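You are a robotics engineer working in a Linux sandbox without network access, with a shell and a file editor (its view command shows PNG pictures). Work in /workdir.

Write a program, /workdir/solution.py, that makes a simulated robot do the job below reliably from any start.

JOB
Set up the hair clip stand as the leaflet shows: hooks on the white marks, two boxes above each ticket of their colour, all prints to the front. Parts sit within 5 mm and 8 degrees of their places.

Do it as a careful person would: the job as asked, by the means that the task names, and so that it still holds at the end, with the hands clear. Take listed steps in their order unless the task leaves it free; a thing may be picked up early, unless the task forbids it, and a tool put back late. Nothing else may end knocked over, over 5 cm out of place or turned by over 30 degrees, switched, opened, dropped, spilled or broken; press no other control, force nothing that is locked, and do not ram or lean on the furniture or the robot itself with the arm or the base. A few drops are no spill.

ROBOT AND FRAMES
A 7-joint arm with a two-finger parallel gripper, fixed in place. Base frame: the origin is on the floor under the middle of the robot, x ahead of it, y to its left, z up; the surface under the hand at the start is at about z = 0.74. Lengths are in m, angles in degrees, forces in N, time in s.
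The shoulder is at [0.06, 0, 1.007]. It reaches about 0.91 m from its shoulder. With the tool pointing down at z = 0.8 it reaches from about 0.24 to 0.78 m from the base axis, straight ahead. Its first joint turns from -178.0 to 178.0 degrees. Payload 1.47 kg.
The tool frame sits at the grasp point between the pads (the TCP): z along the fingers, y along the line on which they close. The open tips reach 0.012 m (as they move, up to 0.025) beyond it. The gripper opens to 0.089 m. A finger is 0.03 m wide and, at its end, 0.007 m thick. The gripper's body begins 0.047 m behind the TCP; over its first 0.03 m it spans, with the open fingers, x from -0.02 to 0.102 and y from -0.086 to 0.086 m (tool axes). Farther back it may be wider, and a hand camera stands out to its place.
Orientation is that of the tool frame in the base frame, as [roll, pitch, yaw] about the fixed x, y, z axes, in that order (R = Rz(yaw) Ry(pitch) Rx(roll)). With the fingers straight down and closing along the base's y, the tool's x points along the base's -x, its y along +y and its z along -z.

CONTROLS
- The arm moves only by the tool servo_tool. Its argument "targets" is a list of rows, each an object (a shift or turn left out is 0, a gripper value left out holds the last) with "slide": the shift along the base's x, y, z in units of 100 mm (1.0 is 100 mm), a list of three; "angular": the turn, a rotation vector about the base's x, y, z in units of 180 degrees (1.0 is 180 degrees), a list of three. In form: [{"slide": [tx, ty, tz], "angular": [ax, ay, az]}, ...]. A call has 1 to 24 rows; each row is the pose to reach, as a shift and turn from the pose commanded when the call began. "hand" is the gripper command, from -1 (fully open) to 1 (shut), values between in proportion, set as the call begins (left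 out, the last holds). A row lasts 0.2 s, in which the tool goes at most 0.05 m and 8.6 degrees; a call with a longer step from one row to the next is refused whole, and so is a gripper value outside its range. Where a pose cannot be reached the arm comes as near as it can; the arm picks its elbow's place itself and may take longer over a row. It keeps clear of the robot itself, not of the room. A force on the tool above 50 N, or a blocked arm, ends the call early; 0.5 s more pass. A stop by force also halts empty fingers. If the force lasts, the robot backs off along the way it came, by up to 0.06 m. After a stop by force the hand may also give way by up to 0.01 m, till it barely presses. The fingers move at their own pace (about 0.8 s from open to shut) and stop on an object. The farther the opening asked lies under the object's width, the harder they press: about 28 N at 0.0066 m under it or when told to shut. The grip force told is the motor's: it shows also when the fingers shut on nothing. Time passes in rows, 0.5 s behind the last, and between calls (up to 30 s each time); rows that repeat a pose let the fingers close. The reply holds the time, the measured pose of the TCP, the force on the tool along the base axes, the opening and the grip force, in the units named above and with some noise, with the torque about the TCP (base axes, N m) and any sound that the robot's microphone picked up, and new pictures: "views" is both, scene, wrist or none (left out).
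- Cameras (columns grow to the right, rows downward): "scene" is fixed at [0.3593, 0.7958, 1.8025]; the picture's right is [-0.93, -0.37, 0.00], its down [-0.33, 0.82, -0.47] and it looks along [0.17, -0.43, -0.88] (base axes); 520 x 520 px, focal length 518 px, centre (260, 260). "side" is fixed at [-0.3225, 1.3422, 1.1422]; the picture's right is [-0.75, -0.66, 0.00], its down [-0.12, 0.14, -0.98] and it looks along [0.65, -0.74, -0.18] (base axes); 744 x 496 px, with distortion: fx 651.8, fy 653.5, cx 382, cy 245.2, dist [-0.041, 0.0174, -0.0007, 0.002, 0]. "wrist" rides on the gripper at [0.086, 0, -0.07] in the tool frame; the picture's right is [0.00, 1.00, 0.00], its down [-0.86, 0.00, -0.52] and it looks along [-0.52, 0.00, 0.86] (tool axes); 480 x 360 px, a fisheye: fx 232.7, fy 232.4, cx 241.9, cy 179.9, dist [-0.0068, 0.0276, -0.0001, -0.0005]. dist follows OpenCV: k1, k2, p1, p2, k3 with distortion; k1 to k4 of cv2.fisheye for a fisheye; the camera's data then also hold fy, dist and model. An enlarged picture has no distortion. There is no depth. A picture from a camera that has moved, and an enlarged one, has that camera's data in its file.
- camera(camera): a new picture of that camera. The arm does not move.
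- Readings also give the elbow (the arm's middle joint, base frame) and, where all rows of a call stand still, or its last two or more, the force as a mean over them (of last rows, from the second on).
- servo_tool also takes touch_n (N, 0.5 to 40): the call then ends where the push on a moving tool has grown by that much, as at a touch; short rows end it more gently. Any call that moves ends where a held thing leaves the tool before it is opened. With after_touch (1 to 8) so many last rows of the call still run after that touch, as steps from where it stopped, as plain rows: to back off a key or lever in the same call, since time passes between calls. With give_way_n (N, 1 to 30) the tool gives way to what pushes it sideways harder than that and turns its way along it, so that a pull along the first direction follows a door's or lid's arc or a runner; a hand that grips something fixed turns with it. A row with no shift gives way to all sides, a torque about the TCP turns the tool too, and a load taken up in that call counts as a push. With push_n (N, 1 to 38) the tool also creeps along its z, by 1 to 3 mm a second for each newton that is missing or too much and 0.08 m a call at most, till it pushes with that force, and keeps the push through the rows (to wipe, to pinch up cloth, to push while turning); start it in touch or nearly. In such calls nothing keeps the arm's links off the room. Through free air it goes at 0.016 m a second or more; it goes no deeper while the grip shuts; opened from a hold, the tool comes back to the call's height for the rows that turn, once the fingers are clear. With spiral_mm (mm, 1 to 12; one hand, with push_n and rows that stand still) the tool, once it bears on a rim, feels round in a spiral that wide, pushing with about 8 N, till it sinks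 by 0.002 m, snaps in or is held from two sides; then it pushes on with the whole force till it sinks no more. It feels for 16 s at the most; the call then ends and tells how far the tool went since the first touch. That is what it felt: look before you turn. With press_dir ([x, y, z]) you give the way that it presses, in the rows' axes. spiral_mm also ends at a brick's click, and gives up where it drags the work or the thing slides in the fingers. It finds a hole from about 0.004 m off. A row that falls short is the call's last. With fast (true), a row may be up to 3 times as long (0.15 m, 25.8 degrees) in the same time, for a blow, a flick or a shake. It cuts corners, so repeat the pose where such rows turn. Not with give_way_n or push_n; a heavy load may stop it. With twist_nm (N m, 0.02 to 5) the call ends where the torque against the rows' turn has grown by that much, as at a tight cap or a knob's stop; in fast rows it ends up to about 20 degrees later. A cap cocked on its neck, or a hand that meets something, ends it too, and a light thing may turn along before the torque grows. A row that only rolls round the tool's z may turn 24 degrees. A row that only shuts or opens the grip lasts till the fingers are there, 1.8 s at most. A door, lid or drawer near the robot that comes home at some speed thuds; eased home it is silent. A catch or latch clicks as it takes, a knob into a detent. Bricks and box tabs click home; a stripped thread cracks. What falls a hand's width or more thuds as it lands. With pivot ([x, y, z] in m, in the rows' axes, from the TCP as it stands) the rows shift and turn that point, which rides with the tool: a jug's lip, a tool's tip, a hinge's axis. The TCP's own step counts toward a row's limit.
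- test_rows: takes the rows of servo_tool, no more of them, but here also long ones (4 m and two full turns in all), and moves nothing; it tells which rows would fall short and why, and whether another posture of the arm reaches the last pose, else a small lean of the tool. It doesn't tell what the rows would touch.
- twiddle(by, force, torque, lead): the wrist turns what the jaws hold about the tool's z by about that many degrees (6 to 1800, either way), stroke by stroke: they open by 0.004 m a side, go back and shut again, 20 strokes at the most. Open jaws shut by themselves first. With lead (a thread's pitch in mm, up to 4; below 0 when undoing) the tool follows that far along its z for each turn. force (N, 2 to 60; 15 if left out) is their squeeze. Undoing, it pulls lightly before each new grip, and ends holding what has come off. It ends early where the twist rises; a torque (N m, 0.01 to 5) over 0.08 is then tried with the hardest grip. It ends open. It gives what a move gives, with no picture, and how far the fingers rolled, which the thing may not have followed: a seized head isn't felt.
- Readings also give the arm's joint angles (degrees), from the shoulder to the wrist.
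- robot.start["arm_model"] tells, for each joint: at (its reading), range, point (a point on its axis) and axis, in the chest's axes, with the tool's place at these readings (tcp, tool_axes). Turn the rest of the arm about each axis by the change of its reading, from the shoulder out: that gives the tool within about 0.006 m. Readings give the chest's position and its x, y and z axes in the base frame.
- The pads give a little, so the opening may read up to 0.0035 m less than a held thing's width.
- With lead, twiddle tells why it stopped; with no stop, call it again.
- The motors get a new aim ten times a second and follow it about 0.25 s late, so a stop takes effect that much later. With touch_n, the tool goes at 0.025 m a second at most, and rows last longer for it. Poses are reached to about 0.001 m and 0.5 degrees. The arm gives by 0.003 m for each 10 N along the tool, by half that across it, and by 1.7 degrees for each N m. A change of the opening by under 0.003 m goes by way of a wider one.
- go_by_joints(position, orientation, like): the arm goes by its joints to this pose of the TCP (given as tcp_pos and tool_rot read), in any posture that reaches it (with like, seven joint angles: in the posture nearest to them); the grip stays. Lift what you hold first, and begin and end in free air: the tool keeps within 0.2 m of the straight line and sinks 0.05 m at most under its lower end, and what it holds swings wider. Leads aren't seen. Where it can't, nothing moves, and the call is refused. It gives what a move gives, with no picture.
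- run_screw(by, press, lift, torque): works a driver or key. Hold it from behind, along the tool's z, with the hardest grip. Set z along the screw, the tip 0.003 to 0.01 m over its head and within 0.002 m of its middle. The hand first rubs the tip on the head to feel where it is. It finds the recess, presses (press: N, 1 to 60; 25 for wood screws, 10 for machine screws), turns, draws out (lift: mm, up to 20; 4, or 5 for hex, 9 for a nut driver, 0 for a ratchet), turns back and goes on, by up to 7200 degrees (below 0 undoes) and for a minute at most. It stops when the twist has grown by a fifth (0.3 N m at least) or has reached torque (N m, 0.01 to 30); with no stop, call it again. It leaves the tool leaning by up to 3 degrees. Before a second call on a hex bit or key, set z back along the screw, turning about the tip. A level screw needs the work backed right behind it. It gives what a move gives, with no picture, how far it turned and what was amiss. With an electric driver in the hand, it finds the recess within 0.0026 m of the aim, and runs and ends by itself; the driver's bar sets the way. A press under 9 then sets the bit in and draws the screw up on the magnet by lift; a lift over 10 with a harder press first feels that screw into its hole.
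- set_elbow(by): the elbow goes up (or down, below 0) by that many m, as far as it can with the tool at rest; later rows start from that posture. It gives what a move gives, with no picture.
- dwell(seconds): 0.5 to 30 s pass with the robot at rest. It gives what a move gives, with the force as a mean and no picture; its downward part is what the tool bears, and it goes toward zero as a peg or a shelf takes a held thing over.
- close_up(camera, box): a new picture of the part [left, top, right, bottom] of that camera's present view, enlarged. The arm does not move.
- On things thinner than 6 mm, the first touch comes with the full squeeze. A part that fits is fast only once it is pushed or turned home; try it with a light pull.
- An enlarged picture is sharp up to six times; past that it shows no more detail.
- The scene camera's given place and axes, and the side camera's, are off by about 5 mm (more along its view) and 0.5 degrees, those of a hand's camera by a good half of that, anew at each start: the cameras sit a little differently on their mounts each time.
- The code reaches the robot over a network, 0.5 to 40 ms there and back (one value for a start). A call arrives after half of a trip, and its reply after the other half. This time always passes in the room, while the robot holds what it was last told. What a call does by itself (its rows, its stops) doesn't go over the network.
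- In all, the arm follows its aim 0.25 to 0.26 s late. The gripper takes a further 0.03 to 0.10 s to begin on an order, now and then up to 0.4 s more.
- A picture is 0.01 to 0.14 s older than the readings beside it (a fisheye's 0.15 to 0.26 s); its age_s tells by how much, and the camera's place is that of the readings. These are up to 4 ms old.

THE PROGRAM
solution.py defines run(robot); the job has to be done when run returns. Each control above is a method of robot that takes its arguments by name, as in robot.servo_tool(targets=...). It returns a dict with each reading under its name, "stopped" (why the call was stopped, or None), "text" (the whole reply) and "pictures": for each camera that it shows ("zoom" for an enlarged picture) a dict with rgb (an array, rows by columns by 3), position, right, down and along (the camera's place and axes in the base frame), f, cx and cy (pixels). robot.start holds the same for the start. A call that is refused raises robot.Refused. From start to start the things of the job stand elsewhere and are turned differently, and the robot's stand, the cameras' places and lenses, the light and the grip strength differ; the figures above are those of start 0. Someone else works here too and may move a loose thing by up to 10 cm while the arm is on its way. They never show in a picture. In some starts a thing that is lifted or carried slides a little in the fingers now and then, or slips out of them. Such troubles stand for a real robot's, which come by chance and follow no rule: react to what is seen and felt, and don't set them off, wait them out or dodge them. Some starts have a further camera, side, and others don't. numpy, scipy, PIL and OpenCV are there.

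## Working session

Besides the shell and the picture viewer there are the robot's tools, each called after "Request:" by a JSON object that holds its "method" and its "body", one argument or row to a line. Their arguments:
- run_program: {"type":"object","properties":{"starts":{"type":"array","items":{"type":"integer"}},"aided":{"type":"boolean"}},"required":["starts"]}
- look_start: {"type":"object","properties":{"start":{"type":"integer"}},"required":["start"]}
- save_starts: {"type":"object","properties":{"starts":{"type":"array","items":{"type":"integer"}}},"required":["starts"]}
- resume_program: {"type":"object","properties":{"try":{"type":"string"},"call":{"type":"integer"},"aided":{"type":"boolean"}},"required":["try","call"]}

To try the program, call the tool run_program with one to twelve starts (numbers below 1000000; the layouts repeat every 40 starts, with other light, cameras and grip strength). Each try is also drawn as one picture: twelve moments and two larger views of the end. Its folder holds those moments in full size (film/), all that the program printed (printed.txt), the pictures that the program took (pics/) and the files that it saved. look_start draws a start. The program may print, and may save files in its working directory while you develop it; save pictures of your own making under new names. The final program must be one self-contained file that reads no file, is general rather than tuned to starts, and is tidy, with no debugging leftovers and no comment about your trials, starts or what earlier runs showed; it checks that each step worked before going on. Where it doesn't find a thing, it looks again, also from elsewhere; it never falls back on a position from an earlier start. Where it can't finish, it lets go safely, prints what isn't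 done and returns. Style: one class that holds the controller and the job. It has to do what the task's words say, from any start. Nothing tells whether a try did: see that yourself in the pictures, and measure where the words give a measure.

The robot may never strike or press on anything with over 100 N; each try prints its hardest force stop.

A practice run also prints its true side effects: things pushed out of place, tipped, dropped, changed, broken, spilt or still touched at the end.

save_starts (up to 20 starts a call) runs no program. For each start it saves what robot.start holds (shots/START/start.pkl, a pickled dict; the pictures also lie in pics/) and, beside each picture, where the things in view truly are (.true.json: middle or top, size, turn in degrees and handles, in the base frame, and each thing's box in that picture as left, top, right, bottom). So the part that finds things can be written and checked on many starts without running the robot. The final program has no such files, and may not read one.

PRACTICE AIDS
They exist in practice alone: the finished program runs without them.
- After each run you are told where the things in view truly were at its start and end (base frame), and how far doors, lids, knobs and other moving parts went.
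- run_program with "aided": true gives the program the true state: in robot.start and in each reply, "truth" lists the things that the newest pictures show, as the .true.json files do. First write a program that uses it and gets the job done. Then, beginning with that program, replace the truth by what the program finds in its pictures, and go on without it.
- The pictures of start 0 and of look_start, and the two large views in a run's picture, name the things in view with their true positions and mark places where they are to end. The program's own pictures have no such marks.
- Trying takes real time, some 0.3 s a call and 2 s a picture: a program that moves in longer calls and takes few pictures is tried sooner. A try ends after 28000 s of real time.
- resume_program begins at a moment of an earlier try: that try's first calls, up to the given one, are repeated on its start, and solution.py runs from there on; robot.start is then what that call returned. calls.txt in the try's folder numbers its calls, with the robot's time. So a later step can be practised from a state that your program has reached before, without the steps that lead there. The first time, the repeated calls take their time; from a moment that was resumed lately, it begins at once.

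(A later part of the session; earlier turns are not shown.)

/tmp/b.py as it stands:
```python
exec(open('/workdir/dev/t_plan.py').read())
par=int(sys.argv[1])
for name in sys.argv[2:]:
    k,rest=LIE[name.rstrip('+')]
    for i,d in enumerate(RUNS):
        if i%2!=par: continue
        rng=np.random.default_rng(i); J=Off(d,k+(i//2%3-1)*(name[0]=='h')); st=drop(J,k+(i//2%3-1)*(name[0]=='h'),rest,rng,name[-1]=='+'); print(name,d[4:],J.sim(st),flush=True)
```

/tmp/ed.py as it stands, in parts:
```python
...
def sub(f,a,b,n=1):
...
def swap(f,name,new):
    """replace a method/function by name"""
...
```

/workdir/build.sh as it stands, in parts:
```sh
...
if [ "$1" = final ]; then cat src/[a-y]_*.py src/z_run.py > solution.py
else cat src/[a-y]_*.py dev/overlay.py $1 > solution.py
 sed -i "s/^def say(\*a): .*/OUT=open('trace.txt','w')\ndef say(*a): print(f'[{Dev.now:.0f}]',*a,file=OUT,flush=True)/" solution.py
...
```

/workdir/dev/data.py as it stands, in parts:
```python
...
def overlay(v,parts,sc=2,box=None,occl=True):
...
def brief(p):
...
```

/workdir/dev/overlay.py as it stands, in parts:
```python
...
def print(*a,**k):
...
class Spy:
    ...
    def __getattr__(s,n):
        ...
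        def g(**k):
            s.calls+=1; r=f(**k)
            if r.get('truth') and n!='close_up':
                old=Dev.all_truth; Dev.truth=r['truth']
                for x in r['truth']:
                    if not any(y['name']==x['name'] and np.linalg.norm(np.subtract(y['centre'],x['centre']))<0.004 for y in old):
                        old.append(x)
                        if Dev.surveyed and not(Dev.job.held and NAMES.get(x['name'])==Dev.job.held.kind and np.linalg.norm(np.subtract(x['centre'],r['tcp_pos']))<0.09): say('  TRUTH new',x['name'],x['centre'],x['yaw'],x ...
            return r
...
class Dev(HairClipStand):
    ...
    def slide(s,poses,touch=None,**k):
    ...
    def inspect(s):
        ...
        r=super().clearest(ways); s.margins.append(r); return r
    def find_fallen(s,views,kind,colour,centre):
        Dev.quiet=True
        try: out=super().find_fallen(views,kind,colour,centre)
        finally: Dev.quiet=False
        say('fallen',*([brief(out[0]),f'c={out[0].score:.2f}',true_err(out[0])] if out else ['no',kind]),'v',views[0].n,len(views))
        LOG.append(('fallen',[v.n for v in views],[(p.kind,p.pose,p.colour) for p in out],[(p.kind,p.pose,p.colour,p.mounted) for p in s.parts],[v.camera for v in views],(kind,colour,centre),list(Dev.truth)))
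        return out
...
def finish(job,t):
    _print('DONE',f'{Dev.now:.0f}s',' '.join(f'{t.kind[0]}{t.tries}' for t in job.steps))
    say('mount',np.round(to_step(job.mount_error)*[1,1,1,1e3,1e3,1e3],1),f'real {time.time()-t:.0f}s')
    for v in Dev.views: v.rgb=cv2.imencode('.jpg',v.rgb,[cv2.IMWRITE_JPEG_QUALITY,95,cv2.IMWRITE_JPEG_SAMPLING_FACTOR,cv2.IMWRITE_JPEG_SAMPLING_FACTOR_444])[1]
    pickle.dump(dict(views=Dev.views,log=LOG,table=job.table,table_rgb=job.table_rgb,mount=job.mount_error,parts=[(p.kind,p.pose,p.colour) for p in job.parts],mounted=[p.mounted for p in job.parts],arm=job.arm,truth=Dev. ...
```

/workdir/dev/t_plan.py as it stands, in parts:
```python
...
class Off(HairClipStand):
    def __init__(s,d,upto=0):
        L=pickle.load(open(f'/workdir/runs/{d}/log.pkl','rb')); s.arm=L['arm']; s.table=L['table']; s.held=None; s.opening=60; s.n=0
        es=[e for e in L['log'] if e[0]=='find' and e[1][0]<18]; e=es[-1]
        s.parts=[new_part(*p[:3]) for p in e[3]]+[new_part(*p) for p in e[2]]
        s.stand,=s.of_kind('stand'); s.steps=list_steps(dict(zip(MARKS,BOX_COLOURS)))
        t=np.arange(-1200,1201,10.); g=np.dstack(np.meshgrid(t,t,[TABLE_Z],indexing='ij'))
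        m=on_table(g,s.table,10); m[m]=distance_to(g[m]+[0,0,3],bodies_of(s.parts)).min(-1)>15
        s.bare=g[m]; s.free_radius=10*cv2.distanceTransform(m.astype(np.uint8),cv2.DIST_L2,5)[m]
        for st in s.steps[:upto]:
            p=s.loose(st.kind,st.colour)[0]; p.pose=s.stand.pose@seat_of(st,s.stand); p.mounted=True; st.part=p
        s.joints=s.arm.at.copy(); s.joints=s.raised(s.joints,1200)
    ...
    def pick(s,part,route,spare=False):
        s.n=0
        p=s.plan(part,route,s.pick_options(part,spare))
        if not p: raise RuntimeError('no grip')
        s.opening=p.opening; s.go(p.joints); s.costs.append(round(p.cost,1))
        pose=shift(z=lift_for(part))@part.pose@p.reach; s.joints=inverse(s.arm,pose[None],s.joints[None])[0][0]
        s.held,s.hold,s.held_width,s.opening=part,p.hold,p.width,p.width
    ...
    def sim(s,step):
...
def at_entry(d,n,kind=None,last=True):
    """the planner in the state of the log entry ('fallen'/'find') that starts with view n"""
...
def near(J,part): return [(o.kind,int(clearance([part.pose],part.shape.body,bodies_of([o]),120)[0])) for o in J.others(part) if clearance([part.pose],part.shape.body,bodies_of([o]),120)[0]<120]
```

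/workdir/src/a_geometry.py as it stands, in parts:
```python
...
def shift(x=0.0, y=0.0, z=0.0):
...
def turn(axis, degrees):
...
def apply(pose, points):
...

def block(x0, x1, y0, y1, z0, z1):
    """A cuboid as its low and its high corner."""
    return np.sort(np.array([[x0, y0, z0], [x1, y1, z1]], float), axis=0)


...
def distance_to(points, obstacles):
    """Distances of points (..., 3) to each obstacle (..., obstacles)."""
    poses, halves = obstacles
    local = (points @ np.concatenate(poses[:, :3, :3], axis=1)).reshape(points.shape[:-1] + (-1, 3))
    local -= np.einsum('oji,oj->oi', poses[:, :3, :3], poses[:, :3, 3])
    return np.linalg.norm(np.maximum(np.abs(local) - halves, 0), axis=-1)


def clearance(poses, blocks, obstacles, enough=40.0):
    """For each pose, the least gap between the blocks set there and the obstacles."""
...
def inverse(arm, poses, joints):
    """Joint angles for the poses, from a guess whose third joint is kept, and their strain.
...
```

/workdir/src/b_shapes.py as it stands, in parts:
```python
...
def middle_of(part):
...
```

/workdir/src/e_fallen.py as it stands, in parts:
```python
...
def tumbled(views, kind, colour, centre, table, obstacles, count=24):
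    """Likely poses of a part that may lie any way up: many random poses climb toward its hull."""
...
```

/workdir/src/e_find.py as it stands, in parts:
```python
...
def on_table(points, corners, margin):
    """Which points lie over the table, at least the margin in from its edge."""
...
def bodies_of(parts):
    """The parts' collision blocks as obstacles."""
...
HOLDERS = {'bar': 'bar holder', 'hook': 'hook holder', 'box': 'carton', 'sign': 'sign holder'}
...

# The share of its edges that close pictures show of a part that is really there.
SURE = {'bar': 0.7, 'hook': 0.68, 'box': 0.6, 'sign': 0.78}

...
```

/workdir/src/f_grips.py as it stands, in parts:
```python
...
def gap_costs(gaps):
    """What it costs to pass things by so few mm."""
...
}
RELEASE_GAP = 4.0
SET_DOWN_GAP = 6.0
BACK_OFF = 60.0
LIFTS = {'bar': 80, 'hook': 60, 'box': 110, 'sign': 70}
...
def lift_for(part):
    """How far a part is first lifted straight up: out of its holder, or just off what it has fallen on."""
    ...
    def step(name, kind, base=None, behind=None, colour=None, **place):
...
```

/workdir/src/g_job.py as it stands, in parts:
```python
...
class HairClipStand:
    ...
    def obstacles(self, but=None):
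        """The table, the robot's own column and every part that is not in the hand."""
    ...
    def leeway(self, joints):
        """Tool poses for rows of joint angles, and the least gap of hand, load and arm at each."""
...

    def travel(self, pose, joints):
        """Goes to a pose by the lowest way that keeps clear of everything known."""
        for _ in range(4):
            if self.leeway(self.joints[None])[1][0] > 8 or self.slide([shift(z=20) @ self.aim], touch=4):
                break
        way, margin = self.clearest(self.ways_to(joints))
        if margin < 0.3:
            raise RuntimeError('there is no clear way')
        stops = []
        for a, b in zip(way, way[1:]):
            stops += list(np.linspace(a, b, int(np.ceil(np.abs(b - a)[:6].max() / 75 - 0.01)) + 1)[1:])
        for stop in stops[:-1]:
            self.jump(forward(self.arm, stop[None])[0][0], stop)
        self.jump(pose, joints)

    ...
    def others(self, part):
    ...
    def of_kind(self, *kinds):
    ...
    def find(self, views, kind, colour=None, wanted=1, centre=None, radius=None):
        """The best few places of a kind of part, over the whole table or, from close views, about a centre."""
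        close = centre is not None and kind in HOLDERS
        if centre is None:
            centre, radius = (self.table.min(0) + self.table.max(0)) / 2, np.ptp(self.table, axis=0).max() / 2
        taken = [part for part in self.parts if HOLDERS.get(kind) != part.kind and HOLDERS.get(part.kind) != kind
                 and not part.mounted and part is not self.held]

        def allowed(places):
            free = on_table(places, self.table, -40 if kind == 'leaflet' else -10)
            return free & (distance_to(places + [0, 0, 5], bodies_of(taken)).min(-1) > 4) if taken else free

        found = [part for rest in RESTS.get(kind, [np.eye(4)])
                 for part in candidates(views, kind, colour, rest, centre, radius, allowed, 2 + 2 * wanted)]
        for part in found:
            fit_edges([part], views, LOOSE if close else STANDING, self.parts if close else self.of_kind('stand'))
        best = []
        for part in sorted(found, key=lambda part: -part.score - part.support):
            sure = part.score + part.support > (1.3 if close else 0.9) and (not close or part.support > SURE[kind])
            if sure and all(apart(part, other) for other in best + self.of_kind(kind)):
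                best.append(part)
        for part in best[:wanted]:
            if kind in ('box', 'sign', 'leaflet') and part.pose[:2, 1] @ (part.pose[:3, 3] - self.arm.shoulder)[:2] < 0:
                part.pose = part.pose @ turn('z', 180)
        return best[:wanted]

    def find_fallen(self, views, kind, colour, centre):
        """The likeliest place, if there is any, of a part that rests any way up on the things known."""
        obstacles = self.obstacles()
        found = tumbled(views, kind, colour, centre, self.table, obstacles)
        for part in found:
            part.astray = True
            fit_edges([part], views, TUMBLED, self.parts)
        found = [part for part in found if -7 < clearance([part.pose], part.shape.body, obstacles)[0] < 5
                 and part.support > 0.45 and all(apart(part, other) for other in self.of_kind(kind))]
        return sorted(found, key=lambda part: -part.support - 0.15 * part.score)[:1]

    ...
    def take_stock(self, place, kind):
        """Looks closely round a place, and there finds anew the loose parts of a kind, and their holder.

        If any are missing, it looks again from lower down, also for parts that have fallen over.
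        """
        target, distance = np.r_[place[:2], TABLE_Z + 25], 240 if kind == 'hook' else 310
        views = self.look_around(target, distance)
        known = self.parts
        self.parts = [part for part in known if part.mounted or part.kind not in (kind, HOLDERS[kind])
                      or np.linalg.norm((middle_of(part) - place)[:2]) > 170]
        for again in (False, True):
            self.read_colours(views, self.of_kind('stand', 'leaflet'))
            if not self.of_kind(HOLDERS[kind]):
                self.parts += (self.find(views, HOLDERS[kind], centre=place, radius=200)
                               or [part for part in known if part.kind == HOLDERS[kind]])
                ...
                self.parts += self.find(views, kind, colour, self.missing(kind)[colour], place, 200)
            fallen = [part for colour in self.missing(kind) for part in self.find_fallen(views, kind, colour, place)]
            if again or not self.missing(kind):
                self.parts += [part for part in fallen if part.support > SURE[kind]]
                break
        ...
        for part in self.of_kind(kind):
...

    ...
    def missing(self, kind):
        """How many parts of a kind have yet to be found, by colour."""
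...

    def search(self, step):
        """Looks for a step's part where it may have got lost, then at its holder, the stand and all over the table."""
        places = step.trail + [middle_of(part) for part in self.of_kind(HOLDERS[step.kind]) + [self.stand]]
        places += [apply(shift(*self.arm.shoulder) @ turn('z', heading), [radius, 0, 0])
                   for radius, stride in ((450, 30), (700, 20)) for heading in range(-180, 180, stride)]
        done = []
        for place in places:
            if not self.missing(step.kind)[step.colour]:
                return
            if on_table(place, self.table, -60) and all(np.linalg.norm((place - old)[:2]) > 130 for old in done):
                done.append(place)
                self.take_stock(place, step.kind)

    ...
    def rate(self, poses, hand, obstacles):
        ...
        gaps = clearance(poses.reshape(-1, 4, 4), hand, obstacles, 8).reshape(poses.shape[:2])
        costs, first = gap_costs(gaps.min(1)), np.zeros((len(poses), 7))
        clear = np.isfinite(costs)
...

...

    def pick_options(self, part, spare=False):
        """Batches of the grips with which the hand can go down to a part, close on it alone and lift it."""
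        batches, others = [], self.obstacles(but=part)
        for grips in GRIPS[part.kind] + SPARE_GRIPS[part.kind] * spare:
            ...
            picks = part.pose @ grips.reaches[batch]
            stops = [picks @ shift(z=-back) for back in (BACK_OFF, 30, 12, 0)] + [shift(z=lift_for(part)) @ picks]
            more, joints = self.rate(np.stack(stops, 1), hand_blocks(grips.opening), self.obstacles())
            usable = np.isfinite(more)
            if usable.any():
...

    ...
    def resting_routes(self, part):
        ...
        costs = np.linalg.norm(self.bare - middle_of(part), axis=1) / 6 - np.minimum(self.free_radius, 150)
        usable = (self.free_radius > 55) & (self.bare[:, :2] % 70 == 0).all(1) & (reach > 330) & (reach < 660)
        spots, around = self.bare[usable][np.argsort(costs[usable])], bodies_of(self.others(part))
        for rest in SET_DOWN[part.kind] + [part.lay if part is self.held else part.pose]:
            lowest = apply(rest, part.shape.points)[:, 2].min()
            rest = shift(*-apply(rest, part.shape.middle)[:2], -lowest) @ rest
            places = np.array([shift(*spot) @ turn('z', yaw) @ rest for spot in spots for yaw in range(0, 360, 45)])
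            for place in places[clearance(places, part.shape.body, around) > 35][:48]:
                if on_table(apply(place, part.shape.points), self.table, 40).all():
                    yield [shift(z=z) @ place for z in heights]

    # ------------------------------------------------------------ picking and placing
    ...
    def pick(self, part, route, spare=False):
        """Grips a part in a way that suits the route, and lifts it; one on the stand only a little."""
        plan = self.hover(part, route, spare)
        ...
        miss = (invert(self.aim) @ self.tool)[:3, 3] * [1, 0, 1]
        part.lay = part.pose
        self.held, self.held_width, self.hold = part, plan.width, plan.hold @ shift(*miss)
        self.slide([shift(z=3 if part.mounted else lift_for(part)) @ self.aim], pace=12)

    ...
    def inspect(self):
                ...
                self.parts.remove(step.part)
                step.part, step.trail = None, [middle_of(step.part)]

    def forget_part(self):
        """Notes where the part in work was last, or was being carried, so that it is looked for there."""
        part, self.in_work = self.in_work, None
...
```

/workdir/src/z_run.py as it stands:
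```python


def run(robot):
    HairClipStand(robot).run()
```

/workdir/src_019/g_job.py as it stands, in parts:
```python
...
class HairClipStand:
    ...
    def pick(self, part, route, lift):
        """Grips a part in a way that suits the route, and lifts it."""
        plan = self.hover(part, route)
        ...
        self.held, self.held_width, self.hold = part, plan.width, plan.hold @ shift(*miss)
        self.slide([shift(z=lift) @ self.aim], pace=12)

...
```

View /workdir/v/a.png

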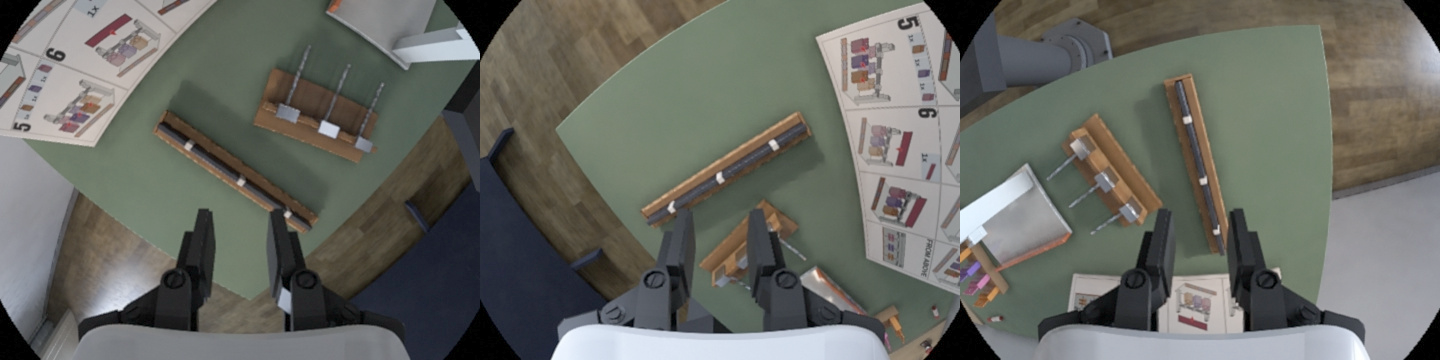

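```bash
cd /workdir && cat > /tmp/e.py <<'E'
exec(open('/workdir/dev/ed.py').read())
J='src/g_job.py'; G='src/f_grips.py'; F='src/e_find.py'
sub('src/a_geometry.py',".reshape(points.shape[:-1] + (-1, 3))",".reshape(points.shape[:-1] + halves.shape)")
swap(G,'lift_for','')
sub(J,'''    def pick_options(self''','''    def lift_for(self, part):
        """How far a part is first lifted straight up: out of its holder or off its ground, never into what is above."""
        if part.mounted:
            return 3
        heights = np.arange(10, (LIFTS[part.kind] if part.pose[2, 2] > 0.95 else 30) + 1, 10)
        gaps = clearance([shift(z=z) @ part.pose for z in heights], part.shape.body, self.obstacles(but=part))
        nearing = (np.diff(gaps) < -1.5) & (gaps[1:] < 15)
        return heights[nearing.argmax() if nearing.any() else -1]

    def pick_options(self''')
sub(J,"batches, others = [], self.obstacles(but=part)","batches, others, lift = [], self.obstacles(but=part), self.lift_for(part)")
sub(J,"""            stops = [picks @ shift(z=-back) for back in (BACK_OFF, 30, 12, 0)] + [shift(z=lift_for(part)) @ picks]
""","""            stops = [picks @ shift(z=-back) for back in (BACK_OFF, 30, 12, 0)]
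            stops += [shift(z=share * lift) @ picks for share in (0.4, 1)]
""")
sub(J,"""        part.lay = part.pose
""","""        part.lay, lift = part.pose, self.lift_for(part)
""")
sub(J,"shift(z=3 if part.mounted else lift_for(part))","shift(z=lift)")
sub(J,'''and lifts it; one on the stand only a little."""''','''and lifts it."""''')
sub(J,'''        for _ in range(4):
            if self.leeway(self.joints[None])[1][0] > 8 or self.slide([shift(z=20) @ self.aim], touch=4):
                break
        way,''','''        self.lift_clear()
        way,''')
sub(J,'''    def travel(self''','''    def lift_clear(self):
        """Rises gently from between things, as long as that brings nothing nearer."""
        for _ in range(4):
            poses = np.array([shift(z=z) @ self.aim for z in (0, 10, 20)])
            _, gaps = self.leeway(inverse(self.arm, poses, np.tile(self.joints, (3, 1)))[0])
            if gaps[0] > 8 or gaps.min() < gaps[0] - 1 or self.slide(poses[-1:], touch=4):
                break

    def travel(self''')
sub(J,"costs, first = gap_costs(gaps.min(1)), np.zeros((len(poses), 7))","costs, first = gap_costs(gaps.min(1) + (GRASP_ERROR if self.held else 0)), np.zeros((len(poses), 7))")
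sub(G,"RELEASE_GAP = 4.0\n","RELEASE_GAP = 4.0\nGRASP_ERROR = 1.0  # how much nearer than planned the hand may pass things, once it holds a part\n")
sub(J,"""        usable = (self.free_radius > 55) & (self.bare[:, :2] % 70 == 0).all(1) & (reach > 330) & (reach < 660)
        spots, around = self.bare[usable][np.argsort(costs[usable])], bodies_of(self.others(part))
""","""        usable = (self.free_radius > 35) & (reach > 300) & (reach < 680) & on_table(self.bare, self.table, 70)
        spots, around = spread_out(self.bare[usable][np.argsort(costs[usable])], 70), bodies_of(self.others(part))
""")
sub(J,"""            for place in places[clearance(places, part.shape.body, around) > 35][:48]:
                if on_table(apply(place, part.shape.points), self.table, 40).all():
                    yield [shift(z=z) @ place for z in heights]
""","""            roomy = (place for place in places if clearance([place], part.shape.body, around)[0] > 25
                     and on_table(apply(place, part.shape.points), self.table, 35).all())
            for place in itertools.islice(roomy, 56):
                yield [shift(z=z) @ place for z in heights]
""")
sub(J,"places = np.array([shift(*spot) @ turn('z', yaw) @ rest for spot in spots for yaw in range(0, 360, 45)])","places = (shift(*spot) @ turn('z', yaw) @ rest for spot in spots for yaw in range(0, 360, 45))")
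sub('src/a_geometry.py','def block(','''def spread_out(points, spacing):
    """The points in their order, but for those that lie within the spacing of an earlier one."""
    kept = []
    while len(points):
        kept.append(points[0])
        points = points[np.linalg.norm(points - points[0], axis=1) > spacing]
    return kept


def block(''')
swap(J,'search','''
    def search(self, step):
        """Looks for a step's part where it may have got lost, then at its holder, the stand and all over the table."""
        places = step.trail + [middle_of(part) for part in self.of_kind(HOLDERS[step.kind]) + [self.stand]]
        places += [apply(shift(*self.arm.shoulder) @ turn('z', heading), [radius, 0, 0])
                   for radius, stride in ((450, 30), (700, 20)) for heading in range(-180, 180, stride)]
        places = np.array(places) * [1, 1, 0]
        for place in spread_out(places[on_table(places, self.table, -60)], 130):
            if self.missing(step.kind)[step.colour]:
                self.take_stock(place, step.kind)
''')
sub(J,"sure = part.score + part.support > (1.3 if close else 0.9) and (not close or part.support > SURE[kind])",
"least_support, least_merit = SURE[kind] if close else (0, 0.9)\n            sure = part.support > least_support and part.score + part.support > least_merit")
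sub(F,"""# The share of its edges that close pictures show of a part that is really there.
SURE = {'bar': 0.7, 'hook': 0.68, 'box': 0.6, 'sign': 0.78}""","""# What close pictures show of a part that is really there: the share of its edges, and that plus its colour score.
SURE = {'bar': (0.67, 1.05), 'hook': (0.63, 1.3), 'box': (0.62, 1.3), 'sign': (0.78, 1.3)}""")
sub(J,"if part.support > SURE[kind]]","if part.support > SURE[kind][0]]")
sub(J,"def find_fallen(self, views, kind, colour, centre):","def find_fallen(self, views, kind, colour, centre, guesses):")
sub(J,"found = tumbled(views, kind, colour, centre, self.table, obstacles)","found = tumbled(views, kind, colour, centre, self.table, obstacles)\n        found += [part for part in guesses if part.colour == colour]")
sub(J,"        known = self.parts\n        self.parts = [part for part in known if part.mounted","        known, fallen = self.parts, []\n        self.parts = [part for part in known if part.mounted")
sub(J,"fallen = [part for colour in self.missing(kind) for part in self.find_fallen(views, kind, colour, place)]","fallen = [part for colour in self.missing(kind)\n                      for part in self.find_fallen(views, kind, colour, place, fallen)]")
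sub(J,'''                step.part, step.trail = None, [middle_of(step.part)]
''','''                step.part, step.trail = None, [middle_of(step.part)]
        if hooked and not any(step.part for step in self.steps if step.kind == 'hook'):
            self.inspect()
''')
O='dev/overlay.py'
sub(O,"def find_fallen(s,views,kind,colour,centre):","def find_fallen(s,views,kind,colour,centre,g):")
sub(O,"super().find_fallen(views,kind,colour,centre)","super().find_fallen(views,kind,colour,centre,g)")
sub(O,"if Dev.surveyed and not(","if Dev.surveyed and 'yaw' in x and not(")
sub(O,"Dev.truth=r['truth']\n                for x in r['truth']:","Dev.truth=[x for x in r['truth'] if 'centre' in x]\n                for x in Dev.truth:")
sub(O,"mounted=[p.mounted for p in job.parts],","mounted=[p.mounted for p in job.parts],bare=job.bare,free_radius=job.free_radius,")
sub('dev/t_plan.py',"lift_for(part)","s.lift_for(part)")
sub('dev/t_plan.py',"        for st in s.steps[:upto]:","        if 'bare' in L: s.bare,s.free_radius=L['bare'],L['free_radius']\n        for st in s.steps[:upto]:")
E
python3 /tmp/e.py; cat > /tmp/a.py <<'E'
exec(open('/workdir/dev/t_plan.py').read())
J,part=at_entry('021_start15',180,'orange'); print(J.sim(J.step))
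J,part=at_entry('021_start15',208,'purple',False); print(brief(part),near(J,part),J.lift_for(part)); print(J.sim(J.step))
E
python3 /tmp/a.py; sed -i 's/for k in range(4,10)/for k in range(11)/' /tmp/c.py; (python3 /tmp/c.py 0 & python3 /tmp/c.py 1; wait);  (python3 /tmp/b.py 0 'hook side+' 'hook up+' 'box front up' 'box back up+' & python3 /tmp/b.py 1 'hook side+' 'hook up+' 'box front up' 'box back up+'; wait) | sort
```

```text
ok [9.6, 2.8] m1.02 4s
box/purple [562.  263.4 801.2] [ -0.7   0.3 108.2] s=0.00/0 [('stand', 0), ('box', 5), ('box', 13), ('bar', 38), ('hook', 36), ('hook', 116), ('hook', 35)] 30
ok [6.5, 1.0] m1.06 4s
start1 [3.6] [3.7] [3.7] [4.8] [1.3] [3.1] [3.1] [1.4] [3.2] [3.2] [0.4]
start0 [3.0] [3.8] [4.0] [3.8] [1.3] [3.4] [3.5] [1.9] [3.2] [3.5] [0.4]
start4 [11.3] [4.8] [4.8] [5.7] [1.3] [3.5] [3.4] [2.4] [3.5] [3.7] [0.4]
start2 [0.8] [4.8] [4.8] [4.8] [1.7] [4.5] [3.7] [1.9] [4.6] [4.1] [0.4]
start13 [3.2] [5.0] [5.0] [5.0] [1.3] [3.1] [3.5] [3.7] [3.9] [3.2] [0.4]
start5 [9.3] [4.5] [4.8] [4.8] [1.3] [3.1] [3.5] [1.9] [3.5] [3.5] [0.4]
start25 [1.3] [4.8] [4.8] [4.8] [1.3] [3.1] [3.4] [1.4] [3.2] [1.2, 3.1] [1.6]
start24 [2.6] [4.8] [4.8] [6.3] [1.3] [3.1] [3.1] [1.5] [3.2] [3.2] [0.4]
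start18 [23.4, 1.1] [4.8] [4.8] [4.8] [1.3] [5.7] [3.6] [1.4] [5.7] [3.4] [0.4]
start12 [1.3] [4.8] [4.8] [4.8] [1.3] [3.1] [3.1] [2.8] [3.2] [3.3] [0.4]
box back up+ start0 ok [11.4, 3.5] m1.08 5s
box back up+ start1 FAIL there is no way to grip the box [] m9.00 0s
box back up+ start12 FAIL there is no way to grip the box [] m9.00 0s
box back up+ start13 FAIL there is no way to grip the box [] m9.00 0s
box back up+ start18 FAIL there is no way to grip the box [] m9.00 0s
box back up+ start2 FAIL there is no way to grip the box [] m9.00 0s
box back up+ start24 FAIL there is no way to grip the box [] m9.00 0s
box back up+ start25 FAIL there is no way to grip the box [] m9.00 0s
box back up+ start4 FAIL there is no way to grip the box [] m9.00 0s
box back up+ start5 FAIL there is no way to grip the box [] m9.00 0s
box front up start0 ok [3.9, 9.0] m1.13 3s
box front up start1 FAIL no clear way [5.5, 14.9] m-11.08 4s
box front up start12 ok [5.1, 7.9] m1.14 3s
box front up start13 ok [12.6, 3.5] m1.03 6s
box front up start18 ok [7.7, 2.8] m0.79 7s
box front up start2 ok [8.9, 2.8] m1.03 6s
box front up start24 ok [8.8, 8.2] m1.03 1s
box front up start25 ok [4.1, 9.1, 3.1] m1.04 12s
box front up start4 ok [8.6, 3.1] m1.07 3s
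box front up start5 ok [8.7] m1.06 1s
hook side+ start0 FAIL there is no way to grip the hook [] m9.00 0s
hook side+ start1 FAIL there is no way to grip the hook [] m9.00 0s
hook side+ start12 FAIL there is no way to grip the hook [] m9.00 0s
hook side+ start13 FAIL there is no way to grip the hook [] m9.00 0s
hook side+ start18 FAIL there is no way to grip the hook [] m9.00 0s
hook side+ start2 FAIL there is no way to grip the hook [] m9.00 0s
hook side+ start24 FAIL there is no way to grip the hook [] m9.00 0s
hook side+ start25 FAIL there is no way to grip the hook [] m9.00 0s
hook side+ start4 FAIL there is no way to grip the hook [] m9.00 0s
hook side+ start5 FAIL there is no way to grip the hook [] m9.00 0s
hook up+ start0 ok [17.9, 3.5] m0.97 4s
hook up+ start1 FAIL there is no way to grip the hook [] m9.00 2s
hook up+ start12 ok [7.9, 4.3] m0.91 3s
hook up+ start13 FAIL there is no way to grip the hook [] m9.00 0s
hook up+ start18 ok [4.5, 3.5] m1.01 2s
hook up+ start2 FAIL no clear way [14.0] m-0.22 2s
hook up+ start24 FAIL there is no way to grip the hook [] m9.00 0s
hook up+ start25 ok [13.6, 3.7] m1.14 3s
hook up+ start4 ok [7.4, 3.5] m1.01 3s
hook up+ start5 FAIL there is no way to grip the hook [] m9.00 0s
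```

```bash
cd /workdir; ls; wc -l src/*.py dev/*.py; cat build.sh
```

```text
__pycache__
build.sh
dev
layouts.py
pics
runs
shots
solution.py
src
src_015
src_019
start0
v
   208 src/a_geometry.py
   113 src/b_shapes.py
    43 src/c_vision.py
   121 src/d_fit.py
   106 src/e_fallen.py
   220 src/e_find.py
   155 src/f_grips.py
   835 src/g_job.py
     4 src/z_run.py
    62 dev/base.py
    49 dev/data.py
     8 dev/ed.py
     3 dev/env.py
    28 dev/geo.py
    10 dev/ins.py
     9 dev/judge.py
    19 dev/kin.py
    19 dev/m_hook.py
    24 dev/m_hook2.py
    18 dev/m_stand.py
    14 dev/m_stand2.py
   108 dev/meas.py
    14 dev/mont.py
   113 dev/overlay.py
    46 dev/shapefit.py
    18 dev/t_fallen.py
    68 dev/t_plan.py
    17 dev/x_bias.py
    16 dev/x_calib.py
    39 dev/x_drop.py
    21 dev/x_insp.py
    10 dev/x_leaf.py
    14 dev/x_print.py
  2552 total
#!/bin/bash
cd /workdir
if [ "$1" = final ]; then cat src/[a-y]_*.py src/z_run.py > solution.py
else cat src/[a-y]_*.py dev/overlay.py $1 > solution.py
 sed -i "s/^def say(\*a): .*/OUT=open('trace.txt','w')\ndef say(*a): print(f'[{Dev.now:.0f}]',*a,file=OUT,flush=True)/" solution.py
fi
python3 -c "import time;t=time.time();exec(open('solution.py').read());print('load',round(time.time()-t,1))"; rm -rf ov trace.txt
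```

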